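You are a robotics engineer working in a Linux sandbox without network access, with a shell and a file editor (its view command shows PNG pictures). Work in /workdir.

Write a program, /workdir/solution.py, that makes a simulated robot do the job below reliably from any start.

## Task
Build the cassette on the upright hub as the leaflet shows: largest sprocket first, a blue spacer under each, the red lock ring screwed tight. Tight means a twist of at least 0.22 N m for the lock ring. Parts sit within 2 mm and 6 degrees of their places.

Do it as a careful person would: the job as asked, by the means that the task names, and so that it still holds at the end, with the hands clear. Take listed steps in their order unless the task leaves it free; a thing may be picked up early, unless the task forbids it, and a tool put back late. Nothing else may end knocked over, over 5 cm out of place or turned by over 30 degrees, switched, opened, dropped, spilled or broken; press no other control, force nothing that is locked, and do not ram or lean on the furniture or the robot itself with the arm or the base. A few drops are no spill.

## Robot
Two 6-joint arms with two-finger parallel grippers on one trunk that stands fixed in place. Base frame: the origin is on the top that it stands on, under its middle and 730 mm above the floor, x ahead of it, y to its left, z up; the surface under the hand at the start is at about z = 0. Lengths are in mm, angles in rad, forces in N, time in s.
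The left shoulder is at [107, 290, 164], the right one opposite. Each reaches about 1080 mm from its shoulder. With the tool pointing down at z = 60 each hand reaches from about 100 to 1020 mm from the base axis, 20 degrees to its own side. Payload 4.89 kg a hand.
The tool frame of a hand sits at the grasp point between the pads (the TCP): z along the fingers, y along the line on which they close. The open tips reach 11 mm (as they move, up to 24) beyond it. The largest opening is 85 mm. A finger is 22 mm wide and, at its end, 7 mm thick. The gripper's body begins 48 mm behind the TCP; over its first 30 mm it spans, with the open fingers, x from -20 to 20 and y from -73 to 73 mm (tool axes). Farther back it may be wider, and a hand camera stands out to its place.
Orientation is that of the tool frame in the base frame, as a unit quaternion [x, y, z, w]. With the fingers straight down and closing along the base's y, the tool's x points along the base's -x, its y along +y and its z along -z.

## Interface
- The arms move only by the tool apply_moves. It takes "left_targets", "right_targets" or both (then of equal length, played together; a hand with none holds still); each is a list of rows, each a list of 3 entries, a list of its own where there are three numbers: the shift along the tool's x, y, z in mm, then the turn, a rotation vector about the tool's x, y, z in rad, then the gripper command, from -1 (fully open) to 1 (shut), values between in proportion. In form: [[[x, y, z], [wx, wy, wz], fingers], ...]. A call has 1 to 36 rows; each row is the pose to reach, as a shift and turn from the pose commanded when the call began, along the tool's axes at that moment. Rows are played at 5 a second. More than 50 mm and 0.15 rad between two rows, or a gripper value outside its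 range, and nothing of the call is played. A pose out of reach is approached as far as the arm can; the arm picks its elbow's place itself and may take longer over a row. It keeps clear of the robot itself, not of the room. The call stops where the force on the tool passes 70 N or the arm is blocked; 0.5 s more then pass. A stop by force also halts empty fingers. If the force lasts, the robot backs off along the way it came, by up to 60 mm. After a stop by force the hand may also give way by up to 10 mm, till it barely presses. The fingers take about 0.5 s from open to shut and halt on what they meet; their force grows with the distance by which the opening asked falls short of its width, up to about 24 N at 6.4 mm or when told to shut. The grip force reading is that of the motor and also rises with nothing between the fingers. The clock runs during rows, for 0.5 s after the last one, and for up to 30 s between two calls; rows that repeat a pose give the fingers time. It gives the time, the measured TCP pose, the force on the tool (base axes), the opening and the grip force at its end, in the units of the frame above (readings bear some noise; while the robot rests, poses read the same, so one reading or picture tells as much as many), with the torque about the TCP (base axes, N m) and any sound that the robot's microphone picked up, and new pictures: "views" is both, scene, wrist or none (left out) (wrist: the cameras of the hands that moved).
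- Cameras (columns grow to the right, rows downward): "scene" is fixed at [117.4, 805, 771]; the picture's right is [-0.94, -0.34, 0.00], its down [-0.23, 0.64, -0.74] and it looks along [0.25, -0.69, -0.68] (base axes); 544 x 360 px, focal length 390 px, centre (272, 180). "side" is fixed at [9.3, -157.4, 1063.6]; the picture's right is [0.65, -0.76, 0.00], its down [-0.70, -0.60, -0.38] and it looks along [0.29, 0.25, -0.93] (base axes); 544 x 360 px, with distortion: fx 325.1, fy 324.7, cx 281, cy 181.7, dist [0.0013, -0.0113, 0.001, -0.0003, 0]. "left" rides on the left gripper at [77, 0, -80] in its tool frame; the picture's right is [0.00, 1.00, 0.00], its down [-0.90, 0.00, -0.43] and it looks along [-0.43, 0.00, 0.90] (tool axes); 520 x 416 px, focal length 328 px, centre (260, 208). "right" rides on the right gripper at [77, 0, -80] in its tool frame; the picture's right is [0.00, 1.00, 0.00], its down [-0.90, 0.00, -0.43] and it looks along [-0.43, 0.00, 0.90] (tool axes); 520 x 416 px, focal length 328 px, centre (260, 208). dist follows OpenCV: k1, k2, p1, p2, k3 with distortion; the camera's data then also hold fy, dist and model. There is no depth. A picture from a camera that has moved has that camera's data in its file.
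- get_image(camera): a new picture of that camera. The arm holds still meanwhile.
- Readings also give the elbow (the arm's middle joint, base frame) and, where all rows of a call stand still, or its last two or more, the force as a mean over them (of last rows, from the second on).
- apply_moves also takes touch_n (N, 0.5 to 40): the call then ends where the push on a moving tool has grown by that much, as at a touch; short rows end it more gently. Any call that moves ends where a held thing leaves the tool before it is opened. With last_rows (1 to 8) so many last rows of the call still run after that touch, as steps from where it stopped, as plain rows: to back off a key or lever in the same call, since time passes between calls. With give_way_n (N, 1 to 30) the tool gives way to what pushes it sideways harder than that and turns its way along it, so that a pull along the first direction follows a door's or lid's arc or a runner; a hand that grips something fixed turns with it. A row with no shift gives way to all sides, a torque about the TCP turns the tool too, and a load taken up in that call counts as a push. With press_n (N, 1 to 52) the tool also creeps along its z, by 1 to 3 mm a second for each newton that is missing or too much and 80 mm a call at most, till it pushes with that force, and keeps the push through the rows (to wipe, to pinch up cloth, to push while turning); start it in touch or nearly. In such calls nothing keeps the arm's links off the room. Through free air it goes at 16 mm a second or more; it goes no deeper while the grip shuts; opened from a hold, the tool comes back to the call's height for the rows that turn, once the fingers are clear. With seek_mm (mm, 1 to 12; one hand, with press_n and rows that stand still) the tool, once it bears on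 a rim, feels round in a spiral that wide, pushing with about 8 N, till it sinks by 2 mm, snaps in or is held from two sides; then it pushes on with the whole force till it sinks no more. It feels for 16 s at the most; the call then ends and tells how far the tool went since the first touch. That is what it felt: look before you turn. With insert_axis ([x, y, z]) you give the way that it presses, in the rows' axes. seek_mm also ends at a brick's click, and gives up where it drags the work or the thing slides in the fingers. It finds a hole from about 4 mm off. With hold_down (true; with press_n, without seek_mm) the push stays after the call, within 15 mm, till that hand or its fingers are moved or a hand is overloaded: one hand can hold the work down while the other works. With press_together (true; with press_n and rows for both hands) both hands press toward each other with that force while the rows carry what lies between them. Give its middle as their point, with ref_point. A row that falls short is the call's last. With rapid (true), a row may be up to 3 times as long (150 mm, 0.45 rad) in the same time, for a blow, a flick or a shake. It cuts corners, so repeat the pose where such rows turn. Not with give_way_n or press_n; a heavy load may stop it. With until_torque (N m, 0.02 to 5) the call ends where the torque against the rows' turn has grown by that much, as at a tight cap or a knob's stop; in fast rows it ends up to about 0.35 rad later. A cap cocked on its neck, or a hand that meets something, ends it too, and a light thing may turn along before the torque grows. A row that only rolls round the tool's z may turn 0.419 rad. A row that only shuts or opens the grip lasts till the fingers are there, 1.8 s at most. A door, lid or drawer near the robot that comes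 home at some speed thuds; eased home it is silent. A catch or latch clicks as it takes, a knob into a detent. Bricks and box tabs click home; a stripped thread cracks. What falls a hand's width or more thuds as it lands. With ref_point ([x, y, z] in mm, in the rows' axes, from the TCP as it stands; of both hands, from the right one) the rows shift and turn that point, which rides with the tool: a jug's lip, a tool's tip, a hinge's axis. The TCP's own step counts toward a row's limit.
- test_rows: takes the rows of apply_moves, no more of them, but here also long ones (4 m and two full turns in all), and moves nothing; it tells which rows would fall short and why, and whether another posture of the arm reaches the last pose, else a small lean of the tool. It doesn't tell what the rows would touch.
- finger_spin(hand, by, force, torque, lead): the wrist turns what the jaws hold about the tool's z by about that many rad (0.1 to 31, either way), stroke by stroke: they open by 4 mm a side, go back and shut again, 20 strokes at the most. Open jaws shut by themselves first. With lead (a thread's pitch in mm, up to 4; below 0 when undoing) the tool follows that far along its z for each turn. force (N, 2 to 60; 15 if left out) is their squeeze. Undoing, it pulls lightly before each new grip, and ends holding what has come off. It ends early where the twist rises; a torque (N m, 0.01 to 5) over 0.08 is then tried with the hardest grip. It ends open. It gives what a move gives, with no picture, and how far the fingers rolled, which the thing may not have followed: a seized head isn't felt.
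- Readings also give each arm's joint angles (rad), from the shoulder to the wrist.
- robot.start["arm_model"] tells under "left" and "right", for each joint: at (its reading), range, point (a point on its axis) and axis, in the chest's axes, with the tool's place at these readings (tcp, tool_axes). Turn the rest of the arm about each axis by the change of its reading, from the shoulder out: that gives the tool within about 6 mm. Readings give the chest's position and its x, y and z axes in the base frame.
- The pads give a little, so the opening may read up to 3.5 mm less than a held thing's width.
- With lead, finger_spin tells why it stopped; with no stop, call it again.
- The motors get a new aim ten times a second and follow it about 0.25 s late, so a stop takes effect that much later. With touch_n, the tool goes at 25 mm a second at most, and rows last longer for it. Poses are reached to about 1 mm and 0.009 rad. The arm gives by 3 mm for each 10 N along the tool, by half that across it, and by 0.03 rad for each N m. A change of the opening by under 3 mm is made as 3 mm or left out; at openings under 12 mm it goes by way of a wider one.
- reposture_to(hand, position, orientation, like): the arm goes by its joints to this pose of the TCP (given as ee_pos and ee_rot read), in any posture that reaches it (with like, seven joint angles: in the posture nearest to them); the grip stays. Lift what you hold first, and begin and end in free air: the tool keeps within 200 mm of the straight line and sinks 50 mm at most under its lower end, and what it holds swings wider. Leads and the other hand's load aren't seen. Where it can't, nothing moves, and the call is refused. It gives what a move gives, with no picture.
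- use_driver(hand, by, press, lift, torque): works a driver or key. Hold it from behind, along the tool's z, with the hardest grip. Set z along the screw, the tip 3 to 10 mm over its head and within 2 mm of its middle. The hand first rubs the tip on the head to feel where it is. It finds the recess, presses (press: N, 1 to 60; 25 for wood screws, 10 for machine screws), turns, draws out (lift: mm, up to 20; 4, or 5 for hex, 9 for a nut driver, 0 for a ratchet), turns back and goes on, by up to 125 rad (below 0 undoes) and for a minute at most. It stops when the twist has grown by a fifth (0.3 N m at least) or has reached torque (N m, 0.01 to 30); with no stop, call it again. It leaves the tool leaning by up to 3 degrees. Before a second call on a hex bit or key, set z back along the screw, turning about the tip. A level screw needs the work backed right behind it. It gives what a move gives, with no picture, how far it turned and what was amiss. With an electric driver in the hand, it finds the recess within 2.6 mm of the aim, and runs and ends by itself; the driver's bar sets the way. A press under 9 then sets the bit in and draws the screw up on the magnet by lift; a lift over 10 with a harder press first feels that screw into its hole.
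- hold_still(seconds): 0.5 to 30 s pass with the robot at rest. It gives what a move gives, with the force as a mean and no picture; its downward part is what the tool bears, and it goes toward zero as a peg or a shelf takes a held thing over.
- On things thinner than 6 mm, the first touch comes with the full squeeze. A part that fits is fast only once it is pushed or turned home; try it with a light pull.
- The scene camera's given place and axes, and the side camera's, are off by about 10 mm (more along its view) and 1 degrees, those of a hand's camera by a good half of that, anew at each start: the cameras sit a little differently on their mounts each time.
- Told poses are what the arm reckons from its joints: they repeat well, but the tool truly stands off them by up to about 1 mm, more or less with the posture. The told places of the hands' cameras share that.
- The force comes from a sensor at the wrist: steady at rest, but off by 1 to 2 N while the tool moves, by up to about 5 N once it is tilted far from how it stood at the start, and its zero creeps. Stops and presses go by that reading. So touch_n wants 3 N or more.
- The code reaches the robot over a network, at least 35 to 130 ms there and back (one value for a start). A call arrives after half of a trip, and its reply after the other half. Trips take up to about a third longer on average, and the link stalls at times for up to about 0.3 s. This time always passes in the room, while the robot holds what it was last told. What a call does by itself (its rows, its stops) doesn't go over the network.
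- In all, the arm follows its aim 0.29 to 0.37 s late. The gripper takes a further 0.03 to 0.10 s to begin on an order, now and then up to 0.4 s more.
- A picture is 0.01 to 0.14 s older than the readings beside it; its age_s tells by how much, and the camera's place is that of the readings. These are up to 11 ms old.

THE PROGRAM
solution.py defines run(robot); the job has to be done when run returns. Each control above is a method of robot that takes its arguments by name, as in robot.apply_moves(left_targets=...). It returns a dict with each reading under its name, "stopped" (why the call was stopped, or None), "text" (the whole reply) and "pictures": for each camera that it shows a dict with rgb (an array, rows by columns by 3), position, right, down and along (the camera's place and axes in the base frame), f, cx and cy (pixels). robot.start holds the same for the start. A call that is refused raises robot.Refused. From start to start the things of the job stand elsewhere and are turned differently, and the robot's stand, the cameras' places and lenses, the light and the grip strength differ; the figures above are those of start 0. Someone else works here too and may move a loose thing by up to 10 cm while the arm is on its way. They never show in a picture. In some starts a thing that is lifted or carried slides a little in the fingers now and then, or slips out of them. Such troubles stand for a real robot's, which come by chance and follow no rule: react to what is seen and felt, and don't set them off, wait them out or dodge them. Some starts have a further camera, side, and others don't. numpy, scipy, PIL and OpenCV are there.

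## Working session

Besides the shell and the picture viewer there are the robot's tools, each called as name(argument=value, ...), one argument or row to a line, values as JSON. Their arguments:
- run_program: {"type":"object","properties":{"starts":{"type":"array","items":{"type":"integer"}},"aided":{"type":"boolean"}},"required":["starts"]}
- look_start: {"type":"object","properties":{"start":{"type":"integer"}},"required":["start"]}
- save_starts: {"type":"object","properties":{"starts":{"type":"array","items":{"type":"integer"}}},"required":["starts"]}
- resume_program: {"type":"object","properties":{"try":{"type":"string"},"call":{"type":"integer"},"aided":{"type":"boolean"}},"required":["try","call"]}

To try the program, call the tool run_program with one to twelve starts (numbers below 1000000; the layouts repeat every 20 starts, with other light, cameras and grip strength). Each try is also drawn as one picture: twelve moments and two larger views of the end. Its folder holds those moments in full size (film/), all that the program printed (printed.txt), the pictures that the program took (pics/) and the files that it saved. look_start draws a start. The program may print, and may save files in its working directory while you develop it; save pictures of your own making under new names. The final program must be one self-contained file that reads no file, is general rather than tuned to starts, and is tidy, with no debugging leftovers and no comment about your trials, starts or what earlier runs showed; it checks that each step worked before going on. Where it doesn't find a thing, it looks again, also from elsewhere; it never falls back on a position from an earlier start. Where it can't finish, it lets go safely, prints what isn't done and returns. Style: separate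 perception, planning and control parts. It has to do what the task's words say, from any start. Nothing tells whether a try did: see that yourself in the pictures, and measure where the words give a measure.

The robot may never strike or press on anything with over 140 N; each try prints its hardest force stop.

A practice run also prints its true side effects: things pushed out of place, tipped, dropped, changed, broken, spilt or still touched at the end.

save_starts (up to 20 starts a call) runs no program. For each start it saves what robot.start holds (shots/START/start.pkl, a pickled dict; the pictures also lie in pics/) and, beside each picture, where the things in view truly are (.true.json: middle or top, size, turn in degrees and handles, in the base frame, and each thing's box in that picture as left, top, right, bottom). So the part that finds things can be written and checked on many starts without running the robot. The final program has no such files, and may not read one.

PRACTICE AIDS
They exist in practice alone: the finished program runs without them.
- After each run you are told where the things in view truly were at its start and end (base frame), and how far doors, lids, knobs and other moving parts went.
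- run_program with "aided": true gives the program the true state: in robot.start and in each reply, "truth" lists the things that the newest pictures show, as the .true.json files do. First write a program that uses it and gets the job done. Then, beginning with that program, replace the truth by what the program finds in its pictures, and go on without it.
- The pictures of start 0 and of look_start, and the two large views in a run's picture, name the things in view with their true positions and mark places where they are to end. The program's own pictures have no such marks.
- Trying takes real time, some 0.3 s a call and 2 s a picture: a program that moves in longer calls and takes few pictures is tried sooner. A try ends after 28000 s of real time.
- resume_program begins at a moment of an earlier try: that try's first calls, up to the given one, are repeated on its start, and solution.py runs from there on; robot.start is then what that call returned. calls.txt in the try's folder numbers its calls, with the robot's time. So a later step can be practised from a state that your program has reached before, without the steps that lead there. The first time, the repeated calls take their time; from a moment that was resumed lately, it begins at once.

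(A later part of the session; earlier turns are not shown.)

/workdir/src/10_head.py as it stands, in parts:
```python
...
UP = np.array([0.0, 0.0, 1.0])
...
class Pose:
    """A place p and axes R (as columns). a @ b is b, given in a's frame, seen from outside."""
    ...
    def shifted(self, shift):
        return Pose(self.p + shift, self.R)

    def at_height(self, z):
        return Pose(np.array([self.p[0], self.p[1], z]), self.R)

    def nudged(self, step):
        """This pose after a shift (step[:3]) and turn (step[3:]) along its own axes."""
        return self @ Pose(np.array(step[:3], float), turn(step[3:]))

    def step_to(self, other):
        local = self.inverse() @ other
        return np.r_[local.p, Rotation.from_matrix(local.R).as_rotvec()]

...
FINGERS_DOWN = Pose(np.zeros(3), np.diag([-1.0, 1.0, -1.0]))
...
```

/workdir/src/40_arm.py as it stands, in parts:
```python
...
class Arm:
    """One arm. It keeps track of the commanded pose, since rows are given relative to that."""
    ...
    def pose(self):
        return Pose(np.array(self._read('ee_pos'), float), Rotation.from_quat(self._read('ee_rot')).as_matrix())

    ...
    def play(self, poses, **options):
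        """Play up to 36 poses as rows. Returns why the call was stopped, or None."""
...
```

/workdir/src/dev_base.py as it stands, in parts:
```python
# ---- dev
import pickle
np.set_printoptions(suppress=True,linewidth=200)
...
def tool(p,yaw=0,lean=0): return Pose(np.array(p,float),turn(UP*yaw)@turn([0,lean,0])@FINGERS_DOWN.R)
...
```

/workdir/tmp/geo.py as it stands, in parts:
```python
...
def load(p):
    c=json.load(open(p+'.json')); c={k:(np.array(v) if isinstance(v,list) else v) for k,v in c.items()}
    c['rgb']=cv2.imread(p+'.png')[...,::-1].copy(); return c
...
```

```bash
cd /workdir; sed -i 's/^import pickle$/import pickle\nnp.set_printoptions(suppress=True,linewidth=200)/' src/dev_base.py; cut -c1-170 runs/008_start0/printed.txt
```

```text
right [335.    94.91  12.49] yaw -90.05 tilt [0. 0.] [600 360 240 360] [425 223 194 250] [-1.9404e+00 -2.5644e+00 -5.7163e+00  2.1000e-03 -2.4000e-03  5.0000e-03]
left [335.    94.74  13.26] yaw -90.11 tilt [0. 0.] [600 360 240 360] [404 223 193 253] [-4.6700e-02 -2.3636e+00 -2.6198e+00  1.7000e-03  2.8000e-03 -2.6000e-03]
l18 pre [409.98 324.96  27.53] yaw -90.00 tilt [0. 0.] [72 72] [70 69]
grasp t 49.0 l [409.7, 325.1, 44.6] F [0.4, 0.3, 0.3] T [-0.04, 0.06, 0.0] w 40.8 23.5  []
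l18 grip [410.17 324.62  27.37] yaw -90.00 tilt [-0.54  0.2 ] [53 72] [51 59]
held [  0.29   0.15 -17.15] yaw -90.05 tilt [ 0.08 -0.38]
lift t 50.4 l [409.8, 325.0, 54.3] F [0.5, 0.0, -0.1] T [-0.02, 0.05, -0.02] w 40.8 24.1  []
carry t 54.0 l [235.1, 94.8, 170.9] F [0.3, 0.2, -0.2] T [-0.03, 0.05, 0.01] w 40.8 24.1  []
l18 wood [  0.41  -0.26 -17.19] yaw -90.05 tilt [-0.1  -0.78] [52 72] [41 63]
l18 hover [ -0.13  -0.17 -16.47] yaw -90.05 tilt [ 0.57 -0.48] [52 72] [45 64]
l18 hub [335.15  95.02  13.26] yaw -90.03 tilt [0. 0.] [120  48  72] [78 47 35]
offset 0 0
   above part bottom [  0.67   0.18 122.36] F [ 0.4 -0.2  0.5] [0.01, 0.03, 0.01] 
   -1 part bottom [ -0.57  -0.15 119.35] F [ 0.2 -0.2  0.3] [0.03, 0.03, 0.02] 
   -3 part bottom [ 3.0000e-01 -9.0000e-02  1.1785e+02] F [-1.2 -0.7  1.9] [0.03, 0.11, 0.02] 
   -5 part bottom [-1.4000e-01 -3.0000e-02  1.1446e+02] F [0.2 0.2 0.3] [-0.04, 0.06, 0.01] 
   -7 part bottom [-1.0000e-01 -5.0000e-02  1.1465e+02] F [ 0.5  0.1 -0.1] [-0.03, 0.08, 0.02] 
   -10 part bottom [ -0.     0.15 111.45] F [0.5 0.1 0. ] [-0.02, 0.08, -0.01] 
l18 try0 [ -0.02  -0.18 -16.46] yaw -90.04 tilt [ 2.1  -0.29] [52 72] [45 72]
l18 hub [336.02  94.78  13.26] yaw -90.19 tilt [0. 0.] [120  48  72] [81 14 25]
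offset 0.6 0
   above part bottom [  1.     0.25 122.65] F [0.2 0.  0. ] [-0.02, 0.04, 0.01] 
   -1 part bottom [ 2.7000e-01 -9.0000e-02  1.1966e+02] F [0.3 0.  0.4] [0.01, 0.04, 0.02] 
   -3 part bottom [  0.3    0.18 117.86] F [-2.5 -0.8  1.5] [-0.01, 0.12, 0.03] 
   -5 part bottom [1.0000e-01 1.5000e-01 1.1565e+02] F [-3.6 -0.9  2.4] [-0.05, 0.16, 0.02] 
   -7 part bottom [1.7000e-01 8.0000e-02 1.1555e+02] F [-0.1  0.1  1. ] [0.0, 0.05, 0.0] stopped in row 3 (left hand): 
l18 try1 [  0.21  -0.17 -16.47] yaw -89.99 tilt [ 8.33 -0.2 ] [52 72] [37 67]
l18 hub [335.    94.84  13.26] yaw -90.12 tilt [0. 0.] [120  48  72] [79 48 37]
offset -0.6 0
   above part bottom [-7.4000e-01 -9.0000e-02  1.2275e+02] F [0.  0.2 0.2] [-0.03, 0.0, 0.01] 
   -1 part bottom [-2.4000e-01 -9.0000e-02  1.2035e+02] F [1.7 0.2 1.2] [0.0, -0.06, 0.01] 
   -3 part bottom [ -0.23  -0.32 116.95] F [4.1 1.1 1.6] [0.0, -0.06, 0.01] 
   -5 part bottom [-6.0000e-02 -1.2000e-01  1.1556e+02] F [ 5.8 -2.5  1.5] [-0.07, -0.07, -0.01] 
   -7 part bottom [-1.7000e-01  1.1000e-01  1.1376e+02] F [ 5.4 -2.4  2.4] [-0.07, -0.1, 0.01] 
   -10 part bottom [ -0.    -0.22 111.15] F [ 8.  -1.4  3.1] [-0.01, -0.13, 0.0] 
l18 try2 [  0.7   -0.21 -16.65] yaw -89.99 tilt [ 9.51 -0.27] [53 72] [48 69]
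l18 hub [335.22  95.2   13.26] yaw -90.53 tilt [0. 0.] [120  48  72] [80 10 27]
offset 0 0.6
   above part bottom [3.7000e-01 1.1000e-01 1.2206e+02] F [ 0.3 -0.5  0.3] [0.06, 0.06, 0.01] 
   -1 part bottom [3.0000e-02 1.0100e+00 1.2026e+02] F [-0.1  0.   0.4] [0.01, -0.01, 0.01] 
   -3 part bottom [-6.0000e-02  6.8000e-01  1.1745e+02] F [ 0.3 -1.   1.3] [-0.05, 0.1, 0.0] 
   -5 part bottom [ -0.23   0.42 116.15] F [-0.5 -1.3  3.2] [-0.04, 0.15, 0.01] 
   -7 part bottom [ -0.6    0.58 115.35] F [-4.3 -0.6  9.1] [-0.12, 0.19, 0.09] 
   -10 part bottom [  0.23   0.31 112.55] F [-3.9 -0.5 14. ] [0.02, 0.14, 0.03] 
l18 try3 [ -0.14   1.06 -16.86] yaw -90.01 tilt [6.53 2.43] [51 72] [18 21]
l18 hub [334.18  95.26  13.26] yaw -90.21 tilt [0. 0.] [120  48  72] [70 48 33]
offset 0 -0.6
   above part bottom [ -0.63  -0.55 122.05] F [0.6 0.2 0.6] [0.01, 0.03, 0.0] 
   -1 part bottom [ 3.3000e-01 -2.0000e-02  1.2025e+02] F [0.7 0.2 0.5] [-0.04, 0.05, 0.01] 
   -3 part bottom [  0.57  -0.32 117.95] F [3.  2.9 3.6] [0.05, 0.08, -0.02] 
   -5 part bottom [  0.53  -0.19 114.85] F [3.  4.3 2.2] [0.13, 0.02, 0.02] 
   -7 part bottom [  0.43  -0.15 114.66] F [4.8 6.2 6. ] [0.2, -0.06, -0.03] 
   -10 part bottom [ 7.0000e-02 -5.0000e-02  1.1255e+02] F [ 6.3 11.   8.4] [0.22, -0.06, 0.03] 
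l18 try4 [  1.63   0.11 -15.68] yaw -89.96 tilt [13.77  0.52] [52 72] [37 49]
l18 hub [333.78  95.27  13.26] yaw -90.16 tilt [0. 0.] [120  48  72] [65 48 37]
offset 1.1 0
   above part bottom [8.3000e-01 8.0000e-02 1.2175e+02] F [0.2 0.5 0.2] [-0.08, 0.05, 0.01] 
   -1 part bottom [1.3000e+00 4.0000e-02 1.1986e+02] F [ 0.2  0.3 -0.1] [-0.05, 0.02, 0.01] 
   -3 part bottom [ 1.1700e+00 -2.0000e-02  1.1776e+02] F [0.5 0.2 0.5] [-0.05, 0.07, 0.0] 
   -5 part bottom [ 1.1300e+00 -5.0000e-02  1.1535e+02] F [0.5 0.4 0.8] [-0.05, 0.06, 0.01] 
   -7 part bottom [9.3000e-01 8.0000e-02 1.1415e+02] F [-0.1  0.5  3.3] [0.01, 0.07, 0.02] 
   -10 part bottom [6.7000e-01 1.1000e-01 1.1376e+02] F [ 0.1 -0.7  1.2] [0.01, 0.01, 0.01] stopped in row 4 (left hand): 
l18 try5 [ -0.36   0.35 -16.38] yaw -90.01 tilt [6.43 0.86] [51 72] [15 18]
l18 hub [333.76  94.81  13.26] yaw -90.10 tilt [0. 0.] [120  48  72] [73 43 38]
offset 0 1.1
   above part bottom [ -0.4    0.81 122.36] F [0.3 0.5 0. ] [-0.07, 0.04, 0.01] 
   -1 part bottom [  0.2    0.98 119.35] F [0.3 0.2 0.3] [-0.02, 0.02, 0.03] 
   -3 part bottom [  0.5    0.91 117.66] F [ 0.7 -0.3  1.2] [-0.08, 0.01, 0.01] 
   -5 part bottom [  0.87   0.71 116.85] F [ 1.6 -3.9  3.5] [-0.13, 0.02, 0.01] 
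   -7 part bottom [  0.24   0.55 113.85] F [ 5.7 -4.8  3.2] [-0.2, -0.03, 0.02] 
   -10 part bottom [-7.0000e-02  4.1000e-01  1.1236e+02] F [ 2.8 -4.3  0.1] [-0.08, 0.08, -0.03] stopped in row 4 (left hand): 
l18 try6 [ -0.98   0.6  -16.6 ] yaw -90.02 tilt [4.31 1.33] [52 72] [19 16]
l18 hub [333.94  95.09  13.26] yaw -90.07 tilt [0. 0.] [120  48  72] [68 47 40]
offset 0 0
   above part bottom [  0.5    0.68 122.35] F [0.3 0.2 0. ] [-0.02, 0.06, 0.01] 
   -1 part bottom [-1.0000e-01  8.0000e-02  1.1955e+02] F [1.1 0.4 0.9] [-0.04, 0.04, 0.01] 
   -3 part bottom [-6.0000e-02 -5.0000e-02  1.1775e+02] F [0.6 0.5 0.6] [-0.07, 0.07, 0.01] 
   -5 part bottom [-1.0000e-01  2.8000e-01  1.1535e+02] F [0.8 0.5 0.2] [-0.07, 0.11, 0.0] 
   -7 part bottom [ 0.0000e+00 -8.0000e-02  1.1345e+02] F [0.6 1.4 1. ] [-0.01, 0.13, 0.01] 
   -10 part bottom [ -0.36   0.15 112.35] F [-2.3  5.1  6.4] [0.1, 0.12, 0.02] 
l18 try7 [  1.52  -0.03 -15.79] yaw -89.96 tilt [13.46  0.31] [52 72] [47 39]
l18 hub [334.    95.19  13.26] yaw -90.08 tilt [0. 0.] [120  48  72] [66 47 40]
   down part bottom [-4.0000e-02  1.5000e-01  1.1235e+02] F [ 1.  -0.2  0.8] [-0.02, 0.07, -0.01] stopped in row 9 (left hand): 
open t 147.8 l [334.8, 95.6, 145.8] F [0.2, 0.0, 0.3] T [-0.02, 0.04, 0.02] w 52.7 0.1  []
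l18 hub after [333.72  95.21  13.26] yaw -89.98 tilt [0. 0.] [120  48  72] [84 48 56]
r18 pre [416.9  -40.35  25.57] yaw -90.11 tilt [0. 0.] [180  63] [168  63]
grasp t 159.5 r [416.8, -39.9, 34.4] F [0.3, -0.1, -0.1] T [0.0, -0.03, -0.01] w 76.8 23.9  []
r18 grip [417.05 -39.94  25.42] yaw -90.12 tilt [ 0.09 -0.06] [158  63] [132  61]
held [-0.15 -0.46 -8.71] yaw -90.02 tilt [ 0.07 -0.03]
lift t 161.1 r [416.8, -40.4, 45.1] F [0.5, 0.1, -0.8] T [-0.02, 0.05, -0.02] w 76.8 24.1  []
carry t 164.3 r [235.3, 95.4, 161.0] F [0.4, -0.2, -0.8] T [0.03, 0.04, -0.01] w 76.8 24.0  []
r18 wood [ 0.06 -0.03 -9.  ] yaw -90.00 tilt [ 0.08 -0.15] [158  63] [114  17]
r18 hover [ 0.07 -0.04 -9.02] yaw -90.01 tilt [ 0.16 -0.09] [94 28] [88 28]
r18 hub [333.91  95.05  12.49] yaw -90.01 tilt [0. 0.] [120  48  72] [60 45 19]
offset 0 0
   above part bottom [ 3.0000e-02 -5.8000e-01  1.2291e+02] F [ 0.   0.5 -0.7] [-0.07, 0.0, 0.0] 
   -1 part bottom [-2.2000e-01  1.1000e-01  1.1961e+02] F [ 0.7 -0.1  0.2] [-0.09, 0.01, 0.0] 
   -3 part bottom [-3.2000e-01  1.1000e-01  1.1711e+02] F [ 0.5 -0.5 -1.1] [0.04, 0.01, -0.01] 
   -5 part bottom [-1.1000e-01  2.9000e-01  1.1631e+02] F [ 0.6  0.1 -0.7] [-0.02, 0.03, -0.02] 
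   -7 part bottom [-8.0000e-02 -6.0000e-02  1.1291e+02] F [ 0.1 -0.4 -0.1] [0.04, 0.0, 0.01] 
   -10 part bottom [-2.1000e-01 -1.0000e-02  1.1111e+02] F [ 0.7 -1.  -0.8] [0.12, 0.04, 0.01] 
r18 try0 [ 0.09 -0.03 -9.01] yaw -89.97 tilt [ 0.26 -0.16] [93 28] [86 27]
r18 hub [333.84  95.09  12.49] yaw -89.96 tilt [0. 0.] [120  48  72] [61 48 29]
offset 0.6 0
   above part bottom [ 1.1800e+00 -9.0000e-02  1.2311e+02] F [ 0.   0.3 -0.8] [-0.04, -0.02, -0.03] 
   -1 part bottom [ 8.0000e-02 -1.9000e-01  1.1881e+02] F [ 0.5 -0.6 -1. ] [0.08, 0.05, -0.01] 
   -3 part bottom [4.6000e-01 1.1000e-01 1.1771e+02] F [-1.2 -1.2 -0.4] [0.02, 0.17, -0.03] 
   -5 part bottom [5.8000e-01 1.0000e-02 1.1601e+02] F [ 0.2  0.  -0.8] [0.01, 0.04, -0.02] 
   -7 part bottom [  0.43   0.22 113.61] F [-0.5  0.1 -0.7] [-0.02, -0.08, 0.0] 
   -10 part bottom [  0.58   0.21 110.21] F [-0.5  0.  -0.6] [-0.05, 0.02, 0.01] 
r18 try1 [ 0.08 -0.02 -9.01] yaw -89.98 tilt [ 0.3  -0.12] [93 28] [86 28]
r18 hub [333.7   95.06  12.49] yaw -89.95 tilt [0. 0.] [120  48  72] [58 48 32]
offset -0.6 0
   above part bottom [ -0.42  -0.19 122.91] F [ 0.3  0.7 -0.4] [-0.11, 0.04, -0.01] 
   -1 part bottom [-1.0000e-02  8.0000e-02  1.1961e+02] F [ 1.8  0.2 -0.3] [0.03, 0.01, 0.0] 
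   -3 part bottom [-1.0000e-01  1.0000e-02  1.1811e+02] F [4.4 1.4 0.6] [0.12, -0.03, 0.01] 
   -5 part bottom [-1.0000e-01 -2.9000e-01  1.1511e+02] F [4.1 2.3 1.7] [0.0, -0.03, 0.02] 
   -7 part bottom [-3.4000e-01  6.0000e-02  1.1431e+02] F [8.  0.6 2. ] [0.0, -0.03, 0.01] 
   -10 part bottom [-2.6000e-01 -4.0000e-02  1.1041e+02] F [ 7.4 -0.4  1.8] [0.03, -0.1, -0.01] 
r18 try2 [ 0.17 -0.03 -9.05] yaw -90.01 tilt [ 0.23 -0.16] [93 28] [87 28]
r18 hub [333.56  95.28  12.49] yaw -89.98 tilt [0. 0.] [120  48  72] [60 48 45]
offset 0 0.6
   above part bottom [  0.68   0.77 123.21] F [-0.6  0.3 -1. ] [-0.04, -0.09, -0.01] 
   -1 part bottom [ -0.26   0.47 119.41] F [-0.2 -0.3 -0.7] [0.0, -0.12, -0.01] 
   -3 part bottom [-1.0000e-02  2.6000e-01  1.1761e+02] F [-0.5 -0.4 -0.8] [0.02, -0.11, -0.01] 
   -5 part bottom [ -0.22   0.18 115.01] F [-0.2 -0.1 -0.8] [0.03, -0.04, 0.0] 
   -7 part bottom [1.6000e-01 6.0000e-02 1.1411e+02] F [-1.5 -4.5  0.5] [-0.02, -0.01, 0.01] 
   -10 part bottom [ -0.16   0.51 110.71] F [ 0.3 -4.4  1.2] [-0.03, 0.02, 0.01] 
r18 try3 [ 0.18 -0.04 -9.03] yaw -90.00 tilt [ 0.23 -0.14] [93 28] [87 27]
r18 hub [333.73  95.03  12.49] yaw -90.01 tilt [0. 0.] [120  48  72] [62 47 26]
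offset 0 -0.6
   above part bottom [  0.48  -0.34 123.01] F [ 0.5 -0.2 -0.2] [0.02, 0.05, 0.0] 
   -1 part bottom [ -0.54  -0.85 120.71] F [ 0.2 -0.2  1.7] [0.06, -0.03, -0.02] 
   -3 part bottom [  0.21  -0.14 115.71] F [-0.1  0.3 -0.9] [-0.01, -0.01, -0.01] 
   -5 part bottom [ 1.0000e-01 -2.2000e-01  1.1541e+02] F [ 0.3  0.4 -1.1] [-0.04, 0.03, -0.02] 
   -7 part bottom [  0.2   -0.29 114.61] F [-0.3  2.8 -0.8] [0.04, 0.03, -0.02] 
   -10 part bottom [ 1.0000e-01 -1.9000e-01  1.1031e+02] F [1.1 3.1 0.6] [0.13, 0.02, -0.03] 
r18 try4 [ 0.19 -0.04 -9.03] yaw -90.01 tilt [-0.14 -0.16] [94 28] [89 28]
r18 hub [333.86  94.96  12.49] yaw -89.96 tilt [0. 0.] [120  48  72] [61 48 27]
offset 1.1 0
   above part bottom [  1.1   -0.33 123.01] F [-0.7  0.1 -1.1] [-0.02, -0.12, -0.02] 
   -1 part bottom [  0.84  -0.33 120.81] F [ 0.1 -0.8  1.8] [-0.02, 0.13, 0.01] 
   -3 part bottom [  1.49  -0.24 119.41] F [-0.4 -0.8  0. ] [0.07, -0.02, -0.01] stopped in row 4 (right hand):
r18 try5 [ 0.09  0.03 -8.13] yaw -89.70 tilt [ 4.57 -0.76] [92 28] [47 28]
r18 hub [333.69  94.93  12.49] yaw -89.84 tilt [0. 0.] [120  48  72] [61 42 14]
offset 0 1.1
   above part bottom [  0.38   1.08 122.71] F [-0.2 -0.1 -0.1] [0.01, -0.06, -0.02] 
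   -1 part bottom [-1.2000e-01  2.6000e-01  1.2021e+02] F [ 2.1 -1.4  0. ] [-0.04, -0.05, -0.01] 
   -3 part bottom [-4.0000e-02  2.3000e-01  1.1691e+02] F [ 3.1 -2.4  0.4] [-0.09, 0.05, 0.0] 
   -5 part bottom [9.0000e-02 4.4000e-01 1.1601e+02] F [ 2.9 -6.7  2. ] [-0.13, 0.02, -0.02] 
   -7 part bottom [8.0000e-02 3.6000e-01 1.1471e+02] F [  2.7 -10.    6. ] [-0.14, -0.1, -0.02] 
   -10 part bottom [4.0000e-02 4.6000e-01 1.0931e+02] F [  0.2 -11.    3.7] [-0.18, -0.06, -0.01] 
r18 try6 [ 0.12 -0.1  -7.91] yaw -90.44 tilt [3.35 0.09] [92 28] [55 28]
r18 hub [333.48  95.26  12.49] yaw -90.00 tilt [0. 0.] [120  48  72] [60 48 32]
offset 0 0
   above part bottom [-7.2000e-01 -2.0000e-02  1.2241e+02] F [-0.2 -0.2 -0.5] [0.01, -0.04, 0.0] 
   -1 part bottom [  0.24   0.45 119.21] F [-0.4  0.1 -0.5] [-0.01, -0.05, -0.03] 
   -3 part bottom [-2.0000e-02  1.1000e-01  1.1911e+02] F [0.9 3.8 1.2] [0.0, 0.06, -0.03] 
   -5 part bottom [-9.0000e-02  1.8000e-01  1.1441e+02] F [-1.1  3.1  0.5] [0.08, 0.0, -0.02] 
   -7 part bottom [-7.0000e-02  1.8000e-01  1.1421e+02] F [-0.8  3.   0.3] [0.09, 0.04, -0.02] 
   -10 part bottom [-1.7000e-01  8.0000e-02  1.1031e+02] F [-0.7  3.4  0.7] [0.0, 0.08, -0.02] 
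r18 try7 [ 0.92 -0.28 -9.18] yaw -90.01 tilt [ 2.1  -0.35] [94 28] [34 10]
r18 hub [333.48  95.42  12.49] yaw -89.99 tilt [0. 0.] [120  48  72] [57 48 33]
   down part bottom [-0.    0.48 85.71] F [-0.3  0.2  0.8] [-0.03, -0.05, -0.01] stopped in row 22 (right hand)
open t 259.1 r [333.8, 95.6, 109.0] F [-0.6, 0.3, -0.1] T [-0.03, -0.08, 0.0] w 85.3 0.1  []
r18 hub after [333.59  95.29  12.49] yaw -90.05 tilt [0. 0.] [120  48  72] [61 48 61]
```

```bash
cd /workdir
cat > src/dev4.py <<'E'
def run(robot):
    L,R=Arm(robot,'left'),Arm(robot,'right')
    park={L:tool([330,330,220]),R:tool([330,-160,220])}
    log=[]
    rng=np.random.default_rng(0)
    def go(a,poses,tag,**o):
        st=a.aim; a.play(poses,**o); a.aim=poses[-1]
        log.append((a.side,tag,st.p,poses[-1].p,a.pose.p,a.pose.R,a.reading['clock'],a.reading['stopped'],a.force,a.reading[a.side+'_joint angles']))
    def far(a,T):
        st=a.aim; step=st.step_to(T); n=int(np.linalg.norm(step[:3])/30)+1
        go(a,[st.nudged(step*(k+1)/n) for k in range(n)],'far')
    for a in (L,R):
        a.aim=Pose(a.aim.p,FINGERS_DOWN.R)
        far(a,park[a].at_height(330)); far(a,park[a])
    for a in (L,R):
        C=tool([335,95,215]); far(a,C)
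        for ln in (2.4,4,8,20):
            for i in range(8):
                d=rng.normal(size=3); d*=ln/np.linalg.norm(d)
                go(a,[a.aim.shifted(d)],f'r{ln}'); go(a,[a.aim.shifted(-d)],f'r{ln}')
        for n,ln,o in ((1,3,{}),(4,3,{}),(8,1.5,{}),(3,5,{}),(4,3,dict(touch_n=8)),(2,5,dict(touch_n=8)),(1,12,{})):
            for i in range(4):
                for s in (-1,1): go(a,[a.aim.shifted(UP*s*ln*(k+1)) for k in range(n)],f'z{n}x{ln}{"t" if o else ""}',**o)
        for i in range(3):
            go(a,[a.aim.shifted([0,0,8])],'up'); go(a,[a.aim]*3,'still'); go(a,[a.aim.shifted([0,0,-8])]*4,'settle')
        far(a,park[a])
    pickle.dump(log,open('log.pkl','wb'))
E
cat src/10_head.py src/20_percep.py src/40_arm.py src/dev_base.py src/dev4.py > solution.py
```

```text
(no output)
```

run_program(
  starts=[0],
  aided=true,
)

```text
start 0: the program ran to its end; ended at 320 s after 266 calls; force stops 0; side effects: none; picture: runs/009_start0/film.png
truly, at the start (base frame, mm): cassette spacer middle [220.0, 235.0, 26.0], turned -90.0 degrees; eighteen tooth sprocket middle [417.0, -40.0, 25.0], turned -90.0 degrees; cassette spacer middle [220.0, 325.0, 26.0], turned -90.0 degrees; seventeen tooth sprocket middle [213.0, -145.0, 25.0], turned -73.0 degrees; cassette spacer middle [220.0, 415.0, 26.0], turned -90.0 degrees; sixteen tooth sprocket middle [417.0, -250.0, 25.0], turned -56.0 degrees; cassette spacer middle [315.0, 235.0, 26.0], turned -90.0 degrees; fifteen tooth sprocket middle [315.0, -145.0, 25.0], turned -39.0 degrees; cassette spacer middle [315.0, 325.0, 26.0], turned -90.0 degrees; fourteen tooth sprocket middle [417.0, -145.0, 25.0], turned -22.0 degrees; cassette spacer middle [315.0, 415.0, 26.0],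 turned -90.0 degrees; thirteen tooth sprocket middle [213.0, -40.0, 25.0], turned -5.0 degrees; cassette spacer middle [410.0, 235.0, 26.0], turned -90.0 degrees; twelve tooth sprocket middle [315.0, -250.0, 25.0], turned 12.0 degrees; cassette spacer middle [410.0, 325.0, 26.0], turned -90.0 degrees; eleven tooth sprocket middle [315.0, -40.0, 25.0], turned 29.0 degrees
truly, at the end (base frame, mm): cassette spacer middle [220.0, 235.0, 26.0], turned -90.0 degrees; eighteen tooth sprocket middle [417.0, -40.0, 25.0], turned -90.0 degrees; cassette spacer middle [220.0, 325.0, 26.0], turned -90.0 degrees; seventeen tooth sprocket middle [213.0, -145.0, 25.0], turned -73.0 degrees; cassette spacer middle [220.0, 415.0, 26.0], turned -90.0 degrees; sixteen tooth sprocket middle [417.0, -250.0, 25.0], turned -56.0 degrees; cassette spacer middle [315.0, 235.0, 26.0], turned -90.0 degrees; fifteen tooth sprocket middle [315.0, -145.0, 25.0], turned -39.0 degrees; cassette spacer middle [315.0, 325.0, 26.0], turned -90.0 degrees; fourteen tooth sprocket middle [417.0, -145.0, 25.0], turned -22.0 degrees; cassette spacer middle [315.0, 415.0, 26.0], turned -90.0 degrees; thirteen tooth sprocket middle [213.0, -40.0, 25.0], turned -5.0 degrees; cassette spacer middle [410.0, 235.0, 26.0], turned -90.0 degrees; twelve tooth sprocket middle [315.0, -250.0, 25.0], turned 12.0 degrees; cassette spacer middle [410.0, 325.0, 26.0], turned -90.0 degrees; eleven tooth sprocket middle [315.0, -40.0, 25.0], turned 29.0 degrees
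```

```bash
cd /workdir; cat > tmp/t.py <<'E'
import pickle,numpy as np
from scipy.spatial.transform import Rotation
np.set_printoptions(suppress=True,linewidth=200,precision=2,floatmode='fixed',sign=' ')
log=pickle.load(open('runs/009_start0/log.pkl','rb'))
t0=0
for s,tag,a,b,m,R,t,st,F,J in log:
    if s=='left': print(tag.ljust(8),b-a,'err',m-b,np.degrees(Rotation.from_matrix(R@np.diag([-1,1,-1.])).as_rotvec()),round(t-t0,1),st or '')
    t0=t
E
python3 tmp/t.py
```

```text
far      [-247.40 -135.30   56.20] err [ 0.00  0.50  0.40] [ 0.11 -0.11  0.00] 2.8 
far      [   0.00    0.00 -110.00] err [ 0.20  0.30  0.10] [ 0.00  0.11  0.00] 1.5 
far      [   5.00 -235.00   -5.00] err [ 0.00 -0.20  0.30] [ 0.11  0.00  0.00] 2.3 
r2.4     [ 0.45 -0.48  2.31] err [ 0.25  0.38  0.09] [ 0.00  0.00  0.00] 1.0 
r2.4     [-0.45  0.48 -2.31] err [ 0.10 -0.30  0.50] [ 0.00  0.00  0.00] 0.9 
r2.4     [ 0.38 -1.96  1.33] err [ 0.82  0.06 -0.23] [ 0.00  0.00  0.00] 1.0 
r2.4     [-0.38  1.96 -1.33] err [-0.10 -0.20  0.50] [ 0.00  0.00  0.00] 0.9 
r2.4     [ 1.78  1.29 -0.96] err [-0.18  0.31  0.46] [ 0.00  0.00  0.00] 1.0 
r2.4     [-1.78 -1.29  0.96] err [ 0.20 -0.10  0.50] [ 0.00  0.00  0.00] 0.9 
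r2.4     [-2.15 -1.06  0.07] err [ 0.15  0.36  0.13] [ 0.00  0.00  0.00] 1.0 
r2.4     [ 2.15  1.06 -0.07] err [-0.10 -0.20  0.30] [ 0.00  0.00  0.00] 0.9 
r2.4     [-2.11 -0.20 -1.13] err [ 0.01  0.20  0.43] [ 0.00  0.00  0.00] 1.0 
r2.4     [ 2.11  0.20  1.13] err [ 0.10 -0.50  0.10] [ 0.00  0.00  0.00] 0.9 
r2.4     [-1.82 -1.35 -0.79] err [ 0.12  0.45 -0.01] [ 0.00  0.00  0.00] 1.0 
r2.4     [ 1.82  1.35  0.79] err [ 0.10 -0.30  0.40] [ 0.00  0.00  0.00] 0.9 
r2.4     [ 0.88  2.22 -0.27] err [-0.08 -0.32  0.37] [ 0.00  0.00  0.00] 1.0 
r2.4     [-0.88 -2.22  0.27] err [ 0.30 -0.20  0.10] [ 0.00  0.00  0.00] 0.9 
r2.4     [ 2.10 -1.02  0.54] err [ 0.20 -0.18  0.26] [ 0.00  0.00  0.00] 0.9 
r2.4     [-2.10  1.02 -0.54] err [ 0.30 -0.30  0.70] [ 0.00  0.00  0.00] 1.0 
r4       [ 3.08  0.32 -2.53] err [ 0.02  0.38  0.23] [ 0.00  0.00  0.00] 0.9 
r4       [-3.08 -0.32  2.53] err [ 0.00 -0.30  0.50] [ 0.00  0.00  0.00] 1.0 
r4       [-3.50 -1.74  0.84] err [ 0.50  0.34  0.66] [ 0.00  0.00  0.00] 0.9 
r4       [ 3.50  1.74 -0.84] err [-0.10 -0.80  0.50] [ 0.00  0.00  0.00] 1.0 
r4       [-3.87 -0.80 -0.61] err [ 0.37 -0.10  0.31] [ 0.00  0.00  0.00] 0.9 
r4       [ 3.87  0.80  0.61] err [ 0.40  0.30  0.80] [ 0.00  0.00  0.00] 1.0 
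r4       [ 3.17  1.26  2.08] err [-0.27  0.14  0.62] [ 0.00  0.00  0.00] 0.9 
r4       [-3.17 -1.26 -2.08] err [ 0.30  0.50  0.60] [ 0.00  0.00  0.00] 1.0 
r4       [-2.54 -0.50  3.05] err [ 0.14 -0.10  0.55] [ 0.00  0.00  0.00] 0.9 
r4       [ 2.54  0.50 -3.05] err [-0.30  0.30  0.30] [ 0.00  0.00  0.00] 1.0 
r4       [ 2.42 -2.04  2.45] err [ 0.28 -0.06 -0.15] [ 0.00  0.00  0.00] 0.9 
r4       [-2.42  2.04 -2.45] err [ 0.10 -0.10  0.40] [ 0.00  0.00  0.00] 0.9 
r4       [ 3.41  1.98  0.67] err [-0.01  0.12  0.63] [ 0.00  0.00  0.00] 1.0 
r4       [-3.41 -1.98 -0.67] err [ 0.40 -0.10  0.20] [ 0.00  0.00  0.00] 0.9 
r4       [-0.51  2.37  3.18] err [-0.09 -0.37  0.42] [ 0.00  0.00  0.00] 1.0 
r4       [ 0.51 -2.37 -3.18] err [ 0.30  0.00  0.20] [ 0.00  0.00  0.00] 0.9 
r8       [ 6.38  4.66  1.27] err [ 0.12 -0.26  0.03] [ 0.00  0.00  0.00] 1.0 
r8       [-6.38 -4.66 -1.27] err [ 0.50  0.10  0.30] [ 0.00  0.00  0.00] 0.9 
r8       [-7.03 -0.03  3.82] err [ 0.33  0.33  0.58] [ 0.00  0.00  0.00] 1.0 
r8       [ 7.03  0.03 -3.82] err [ 0.30  0.20  0.20] [ 0.00  0.00  0.00] 0.9 
r8       [-7.29  2.23  2.43] err [ 0.39  0.27  0.27] [ 0.00  0.00  0.00] 1.0 
r8       [ 7.29 -2.23 -2.43] err [ 0.00 -0.10  0.40] [ 0.00  0.00  0.00] 1.0 
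r8       [ 3.65 -6.21 -3.47] err [-0.05 -0.29  0.57] [ 0.00  0.00  0.00] 0.9 
r8       [-3.65  6.21  3.47] err [ 0.10  0.10 -0.10] [ 0.00  0.00  0.00] 1.0 
r8       [-1.63 -4.37  6.50] err [ 0.53 -0.23  0.00] [ 0.00  0.00  0.00] 0.9 
r8       [ 1.63  4.37 -6.50] err [ 0.30  0.30  0.40] [ 0.00  0.00  0.00] 1.0 
r8       [-6.11  4.06 -3.19] err [ 0.41 -0.76  0.59] [ 0.00  0.00  0.00] 0.9 
r8       [ 6.11 -4.06  3.19] err [-0.10  0.00  0.40] [ 0.00  0.00  0.00] 1.0 
r8       [ 5.87  4.90  2.35] err [ 0.23 -0.40  0.25] [ 0.00  0.00  0.00] 0.9 
r8       [-5.87 -4.90 -2.35] err [-0.20 -0.20  0.40] [ 0.00  0.00  0.00] 0.9 
r8       [-7.64  0.18  2.37] err [ 0.04  0.22  0.63] [ 0.00  0.00  0.00] 1.0 
r8       [ 7.64 -0.18 -2.37] err [ 0.30 -0.10  0.50] [ 0.00  0.00  0.00] 0.9 
r20      [ 9.25 -5.69 16.79] err [-0.55 -0.11  0.11] [ 0.00  0.00  0.00] 1.0 
r20      [ -9.25   5.69 -16.79] err [ 0.10 -0.30  0.70] [ 0.00  0.00  0.00] 0.9 
r20      [-15.11  -7.57  10.70] err [ 0.21 -0.03  0.20] [ 0.00  0.00  0.00] 1.0 
r20      [ 15.11   7.57 -10.70] err [ 0.10  0.10  0.20] [ 0.00  0.11  0.00] 0.9 
r20      [  0.49  19.91   1.87] err [-0.49 -0.11  0.43] [-0.11  0.00  0.00] 1.0 
r20      [ -0.49 -19.91  -1.87] err [ 0.30  0.20  0.30] [ 0.11  0.00  0.00] 0.9 
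r20      [ -9.62  -5.73 -16.57] err [-0.08  0.33  0.07] [ 0.00  0.00  0.00] 1.0 
r20      [  9.62   5.73  16.57] err [-0.10  0.10  0.80] [-0.11  0.00  0.00] 0.9 
r20      [-16.61   8.19   7.55] err [ 0.71 -0.29  0.15] [-0.11  0.00  0.00] 0.9 
r20      [16.61 -8.19 -7.55] err [ 0.40  0.00  0.30] [ 0.00  0.11  0.00] 1.0 
r20      [11.47 -6.68 14.96] err [ 0.13 -0.12  0.44] [ 0.00  0.00  0.00] 0.9 
r20      [-11.47   6.68 -14.96] err [ 0.10  0.00  0.90] [ 0.00  0.00  0.00] 1.0 
r20      [-3.47 18.99 -5.22] err [-0.33  0.11  0.42] [-0.11  0.00  0.00] 0.9 
r20      [  3.47 -18.99   5.22] err [ 0.10  0.10 -0.10] [ 0.11  0.00  0.00] 1.0 
r20      [-11.39   3.87  15.98] err [ 0.49  0.33  0.92] [-0.11 -0.11  0.00] 0.9 
r20      [ 11.39  -3.87 -15.98] err [-0.40 -0.10  0.40] [ 0.00  0.11  0.00] 0.9 
z1x3     [ 0.00  0.00 -3.00] err [ 0.30  0.20  0.40] [ 0.00  0.00  0.00] 1.0 
z1x3     [ 0.00  0.00  3.00] err [ 0.30  0.20  0.60] [ 0.00  0.00  0.00] 0.9 
z1x3     [ 0.00  0.00 -3.00] err [ 0.30  0.20  0.30] [ 0.00  0.00  0.00] 1.0 
z1x3     [ 0.00  0.00  3.00] err [ 0.20  0.20  0.50] [ 0.00  0.00  0.00] 0.9 
z1x3     [ 0.00  0.00 -3.00] err [ 0.30  0.10  0.30] [ 0.00  0.00  0.00] 1.0 
z1x3     [ 0.00  0.00  3.00] err [ 0.40  0.00  0.30] [ 0.00  0.00  0.00] 0.9 
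z1x3     [ 0.00  0.00 -3.00] err [ 0.10  0.00  0.00] [ 0.00  0.00  0.00] 1.0 
z1x3     [ 0.00  0.00  3.00] err [ 0.40  0.20  0.10] [ 0.00  0.00  0.00] 0.9 
z4x3     [  0.00   0.00 -12.00] err [ 0.30  0.00  0.40] [ 0.00  0.00  0.00] 1.6 
z4x3     [  0.00   0.00  12.00] err [-0.10 -0.10  0.40] [ 0.00  0.00  0.00] 1.5 
z4x3     [  0.00   0.00 -12.00] err [ 0.00 -0.20  0.60] [ 0.00  0.00  0.00] 1.6 
z4x3     [  0.00   0.00  12.00] err [ 0.00  0.20  0.50] [ 0.00  0.00  0.00] 1.5 
z4x3     [  0.00   0.00 -12.00] err [ 0.00  0.10  0.40] [ 0.00  0.00  0.00] 1.6 
z4x3     [  0.00   0.00  12.00] err [-0.50  0.20  0.90] [ 0.00  0.00  0.00] 1.5 
z4x3     [  0.00   0.00 -12.00] err [-0.10  0.00  0.80] [ 0.00  0.00  0.00] 1.6 
z4x3     [  0.00   0.00  12.00] err [ 0.00 -0.10  0.20] [ 0.00  0.00  0.00] 1.5 
z8x1.5   [  0.00   0.00 -12.00] err [-0.10  0.10  0.50] [ 0.00  0.00  0.00] 2.3 
z8x1.5   [  0.00   0.00  12.00] err [-0.20  0.20  0.20] [ 0.00  0.00  0.00] 2.4 
z8x1.5   [  0.00   0.00 -12.00] err [ 0.30  0.30  0.60] [ 0.00  0.00  0.00] 2.3 
z8x1.5   [  0.00   0.00  12.00] err [ 0.10  0.00  0.60] [ 0.00  0.00  0.00] 2.4 
z8x1.5   [  0.00   0.00 -12.00] err [ 0.00 -0.20  0.60] [ 0.00  0.00  0.00] 2.3 
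z8x1.5   [  0.00   0.00  12.00] err [-0.10  0.00  0.30] [ 0.00  0.00  0.00] 2.4 
z8x1.5   [  0.00   0.00 -12.00] err [ 0.10  0.00  0.40] [ 0.00  0.00  0.00] 2.3 
z8x1.5   [  0.00   0.00  12.00] err [-0.40  0.00  0.50] [ 0.00  0.00  0.00] 2.4 
z3x5     [  0.00   0.00 -15.00] err [-0.10  0.00  0.20] [ 0.00  0.00  0.00] 1.3 
z3x5     [  0.00   0.00  15.00] err [-0.20  0.00  0.30] [ 0.00  0.00  0.00] 1.4 
z3x5     [  0.00   0.00 -15.00] err [-0.10 -0.20  0.10] [ 0.00  0.00  0.00] 1.3 
z3x5     [  0.00   0.00  15.00] err [-0.20  0.00  0.50] [ 0.00  0.00  0.00] 1.4 
z3x5     [  0.00   0.00 -15.00] err [ 0.00  0.00  0.40] [ 0.00  0.00  0.00] 1.3 
z3x5     [  0.00   0.00  15.00] err [ 0.30  0.20  0.20] [ 0.00  0.00  0.00] 1.3 
z3x5     [  0.00   0.00 -15.00] err [ 0.20  0.00  0.60] [ 0.00  0.00  0.00] 1.4 
z3x5     [  0.00   0.00  15.00] err [ 0.00  0.40  0.40] [ 0.00  0.00  0.00] 1.3 
z4x3t    [  0.00   0.00 -12.00] err [ 0.10  0.30  0.50] [ 0.00  0.00  0.00] 1.6 
z4x3t    [  0.00   0.00  12.00] err [ 0.10 -0.60  0.50] [ 0.00  0.00  0.00] 1.5 
z4x3t    [  0.00   0.00 -12.00] err [ 0.00 -0.30  0.50] [ 0.00  0.00  0.00] 1.5 
z4x3t    [  0.00   0.00  12.00] err [-0.30 -0.30  0.40] [ 0.00  0.00  0.00] 1.6 
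z4x3t    [  0.00   0.00 -12.00] err [ 0.70  0.00  0.40] [ 0.00  0.00  0.00] 1.5 
z4x3t    [  0.00   0.00  12.00] err [ 0.00  0.00 -0.10] [ 0.00  0.00  0.00] 1.6 
z4x3t    [  0.00   0.00 -12.00] err [ 0.20  0.20  0.80] [ 0.00  0.00  0.00] 1.5 
z4x3t    [  0.00   0.00  12.00] err [ 0.00  0.40 -0.10] [ 0.00  0.00  0.00] 1.6 
z2x5t    [  0.00   0.00 -10.00] err [-0.30  0.30  0.40] [ 0.00  0.00  0.00] 1.1 
z2x5t    [  0.00   0.00  10.00] err [-0.20  0.00  0.20] [ 0.00  0.00  0.00] 1.2 
z2x5t    [  0.00   0.00 -10.00] err [-0.40  0.10  0.70] [ 0.00  0.00  0.00] 1.1 
z2x5t    [  0.00   0.00  10.00] err [-0.40  0.10  0.30] [ 0.00  0.00  0.00] 1.2 
z2x5t    [  0.00   0.00 -10.00] err [-0.30  0.10  1.00] [ 0.00  0.00  0.00] 1.1 
z2x5t    [  0.00   0.00  10.00] err [-0.10 -0.60  0.30] [ 0.00  0.00  0.00] 1.2 
z2x5t    [  0.00   0.00 -10.00] err [ 0.00 -0.30  0.80] [ 0.00  0.00  0.00] 1.1 
z2x5t    [  0.00   0.00  10.00] err [-0.40 -0.40  0.30] [ 0.00  0.00  0.00] 1.2 
z1x12    [  0.00   0.00 -12.00] err [-0.50 -0.40  0.60] [ 0.00  0.00  0.00] 0.9 
z1x12    [  0.00   0.00  12.00] err [ 0.40 -0.20  0.50] [ 0.00  0.00  0.00] 1.0 
z1x12    [  0.00   0.00 -12.00] err [ 0.10  0.10  0.60] [ 0.00  0.00  0.00] 0.9 
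z1x12    [  0.00   0.00  12.00] err [ 0.10  0.10  0.30] [ 0.00  0.00  0.00] 1.0 
z1x12    [  0.00   0.00 -12.00] err [ 0.30  0.00  0.40] [ 0.00  0.00  0.00] 0.9 
z1x12    [  0.00   0.00  12.00] err [ 0.20 -0.10  0.50] [ 0.00  0.00  0.00] 1.0 
z1x12    [  0.00   0.00 -12.00] err [ 0.30  0.10  0.70] [ 0.00  0.00  0.00] 0.9 
z1x12    [  0.00   0.00  12.00] err [ 0.20  0.30  0.30] [ 0.00  0.00  0.00] 1.0 
up       [ 0.00  0.00  8.00] err [ 0.00  0.20  0.30] [ 0.00  0.00  0.00] 0.9 
still    [ 0.00  0.00  0.00] err [ 0.00  0.20  0.20] [ 0.00  0.00  0.00] 1.4 
settle   [ 0.00  0.00 -8.00] err [ 0.20  0.20  0.20] [ 0.00  0.00  0.00] 1.5 
up       [ 0.00  0.00  8.00] err [ 0.10  0.20  0.60] [ 0.00  0.00  0.00] 1.0 
still    [ 0.00  0.00  0.00] err [ 0.10  0.20  0.50] [ 0.00  0.00  0.00] 1.3 
settle   [ 0.00  0.00 -8.00] err [ 0.00  0.10  0.20] [ 0.00  0.00  0.00] 1.6 
up       [ 0.00  0.00  8.00] err [ 0.00  0.20  0.40] [ 0.00  0.00  0.00] 0.9 
still    [ 0.00  0.00  0.00] err [ 0.00  0.10  0.30] [ 0.00  0.00  0.00] 1.4 
settle   [ 0.00  0.00 -8.00] err [-0.10  0.10  0.20] [ 0.00  0.00  0.00] 1.5 
far      [ -5.00 235.00   5.00] err [ 0.10  0.00  0.00] [-0.23  0.00  0.00] 2.4 
```

```bash
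cd /workdir; cut -c1-200 runs/007_start0/printed.txt | head -30
```

```text
right [334.92  94.86  12.24] yaw -90.07 tilt [0. 0.] [600 360 240 360] [446 226 192 298] [-1.6946e+00 -3.2702e+00 -6.3589e+00 -6.0000e-04 -3.1000e-03  5.3000e-03]
0 aim [-0.06  0.1   0.06] ee [-0.3  0.5  0.3] cam [0.06 0.52 0.14] vis [0.02 0.23 0.17] | aim [ 0.02 -0.02 -0.  ] cam [ 0.14 -0.1   0.02] vis [0.23 0.46 0.13]
y+ aim [-0.06  0.35  0.06] ee [-0.2  0.4  0.6] cam [0.01 0.43 0.45] vis [0.02 0.18 0.5 ] | aim [ 0.02 -0.02 -0.  ] cam [ 0.15 -0.17  0.01] vis [ 0.24  0.35 -0.01]
y+ aim [-0.06  0.6   0.06] ee [-0.2  0.4  0.5] cam [-0.01  0.42  0.46] vis [-0.02  0.18  0.53] | aim [ 0.02 -0.02 -0.  ] cam [ 0.15 -0.17  0.01] vis [ 0.22  0.33 -0.04]
y+ aim [-0.06  0.85  0.06] ee [-0.2  0.4  0.5] cam [-0.03  0.42  0.46] vis [0.02 0.19 0.52] | aim [ 0.02 -0.02 -0.  ] cam [ 0.15 -0.17  0.01] vis [ 0.23  0.36 -0.02]
y+ aim [-0.06  1.1   0.06] ee [-0.2  0.4  0.5] cam [-0.05  0.42  0.47] vis [-0.    0.18  0.51] | aim [ 0.02 -0.02 -0.  ] cam [ 0.15 -0.17  0.01] vis [ 0.23  0.34 -0.03]
y+ aim [-0.06  1.35  0.06] ee [-0.2  0.4  0.5] cam [-0.06  0.42  0.47] vis [0.02 0.2  0.48] | aim [ 0.02 -0.02 -0.  ] cam [ 0.15 -0.17  0.01] vis [ 0.22  0.35 -0.04]
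y+ aim [-0.06  1.6   0.06] ee [-0.5  1.4  0. ] cam [-0.56  1.32  0.24] vis [-0.31  1.17  0.33] | aim [ 0.02 -0.02 -0.  ] cam [ 0.15 -0.16  0.01] vis [ 0.2   0.41 -0.02]
y+ aim [-0.06  1.85  0.06] ee [-0.4  1.4  0. ] cam [-0.55  1.25  0.22] vis [-0.41  1.15  0.5 ] | aim [ 0.02 -0.02 -0.  ] cam [ 0.16 -0.16  0.01] vis [0.23 0.34 0.04]
z aim [-0.06  1.85  2.06] ee [0.4 1.6 1.8] cam [0.17 1.63 1.83] vis [0.38 1.38 2.11] | aim [ 0.02 -0.02 -0.  ] cam [ 0.16 -0.17 -0.01] vis [0.24 0.39 0.1 ]
z aim [-0.06  1.85  0.06] ee [0.3 1.7 0. ] cam [-0.01  1.53 -0.07] vis [0.1  1.39 0.21] | aim [ 0.02 -0.02 -0.  ] cam [ 0.14 -0.16  0.01] vis [ 0.21  0.33 -0.07]
z aim [-0.06  1.85  2.06] ee [0.1 1.4 2. ] cam [0.29 1.55 2.04] vis [0.31 1.39 1.96] | aim [ 0.02 -0.02 -0.  ] cam [ 0.16 -0.18  0.01] vis [0.26 0.39 0.2 ]
z aim [-0.06  1.85  0.06] ee [ 0.2  1.5 -0.2] cam [-0.22  1.41 -0.48] vis [0.08 1.41 0.04] | aim [ 0.02 -0.02 -0.  ] cam [ 0.13 -0.15  0.  ] vis [ 0.22  0.31 -0.04]
z aim [-0.06  1.85  2.06] ee [0.3 1.4 1.8] cam [-0.06  1.54  1.85] vis [0.3  1.42 1.83] | aim [ 0.02 -0.02 -0.  ] cam [ 0.16 -0.18  0.01] vis [0.25 0.42 0.07]
z aim [-0.06  1.85  0.06] ee [0.2 1.5 0.1] cam [-0.06  1.51 -0.24] vis [0.09 1.42 0.13] | aim [ 0.02 -0.02 -0.  ] cam [ 0.14 -0.17  0.01] vis [ 0.21  0.35 -0.01]
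z aim [-0.06  1.85  2.06] ee [0.1 1.5 2. ] cam [0.16 1.65 1.98] vis [0.25 1.4  2.03] | aim [ 0.02 -0.02 -0.  ] cam [ 0.15 -0.18  0.03] vis [0.23 0.43 0.04]
z aim [-0.06  1.85  0.06] ee [ 0.1  1.2 -0.1] cam [ 0.04  1.48 -0.05] vis [0.06 1.38 0.13] | aim [ 0.02 -0.02 -0.  ] cam [ 0.15 -0.16 -0.  ] vis [0.22 0.35 0.  ]
rz aim [-0.06  1.85  0.06] ee [0.1 1.2 0. ] cam [ 0.04  1.5  -0.05] vis [-0.04  1.4   0.25] | aim [ 0.02 -0.02 -0.17] cam [ 0.16 -0.17 -0.  ] vis [ 0.22  0.3  -0.02]
rz aim [-0.06  1.85  0.06] ee [ 0.1  1.2 -0.1] cam [ 0.13  1.4  -0.04] vis [ 0.14  1.4  -0.  ] | aim [ 0.02 -0.02 -0.34] cam [ 0.15 -0.17 -0.5 ] vis [ 0.22  0.39 -0.52]
rz aim [-0.06  1.85  0.06] ee [ 0.1  1.2 -0.1] cam [ 0.11  1.4  -0.02] vis [ 0.15  1.4  -0.01] | aim [ 0.02 -0.02 -0.52] cam [ 0.15 -0.16 -0.49] vis [ 0.22  0.4  -0.48]
far aim [-0.06  1.85  0.06] ee [ 0.2  1.4 -0.2] cam [ 0.19  1.53 -0.16] vis [ 0.27  1.54 -0.15] | aim [ 0.02 -0.02 -0.52] cam [ 0.12 -0.15 -0.5 ] vis [ 0.2   0.44 -0.49]
far aim [-0.06  1.85  0.06] ee [0.6 0.7 0. ] cam [0.51 0.83 0.03] vis [0.49 0.91 0.16] | aim [ 0.02 -0.02 -0.52] cam [ 0.12 -0.14 -0.5 ] vis [ 0.19  0.38 -0.48]
far aim [-0.06  1.85  0.06] ee [0.4 0.9 0.1] cam [ 0.42  0.93 -0.07] vis [0.37 1.01 0.17] | aim [ 0.02 -0.02 -0.52] cam [ 0.12 -0.14 -0.49] vis [ 0.2   0.39 -0.49]
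far aim [-0.06  1.85  0.06] ee [ 0.3  0.8 -0.2] cam [ 0.33  0.91 -0.17] vis [ 0.44  1.03 -0.12] | aim [ 0.02 -0.02 -0.52] cam [ 0.12 -0.14 -0.5 ] vis [ 0.18  0.43 -0.52]
ring t 69.7 l [464.7, 397.8, 38.4] F [0.6, -0.1, 0.7] T [0.0, 0.09, 0.01] w 40.1 23.9  []
 t 77.8 r [381.0, 155.0, 254.9] F [0.5, -0.7, 1.0] T [-0.06, 0.06, 0.02] w 85.3 0.0  []
 t 79.9 r [380.5, 141.7, 242.7] F [1.1, -0.3, 0.1] T [0.02, 0.08, 0.11] w 85.3 0.1  []
```

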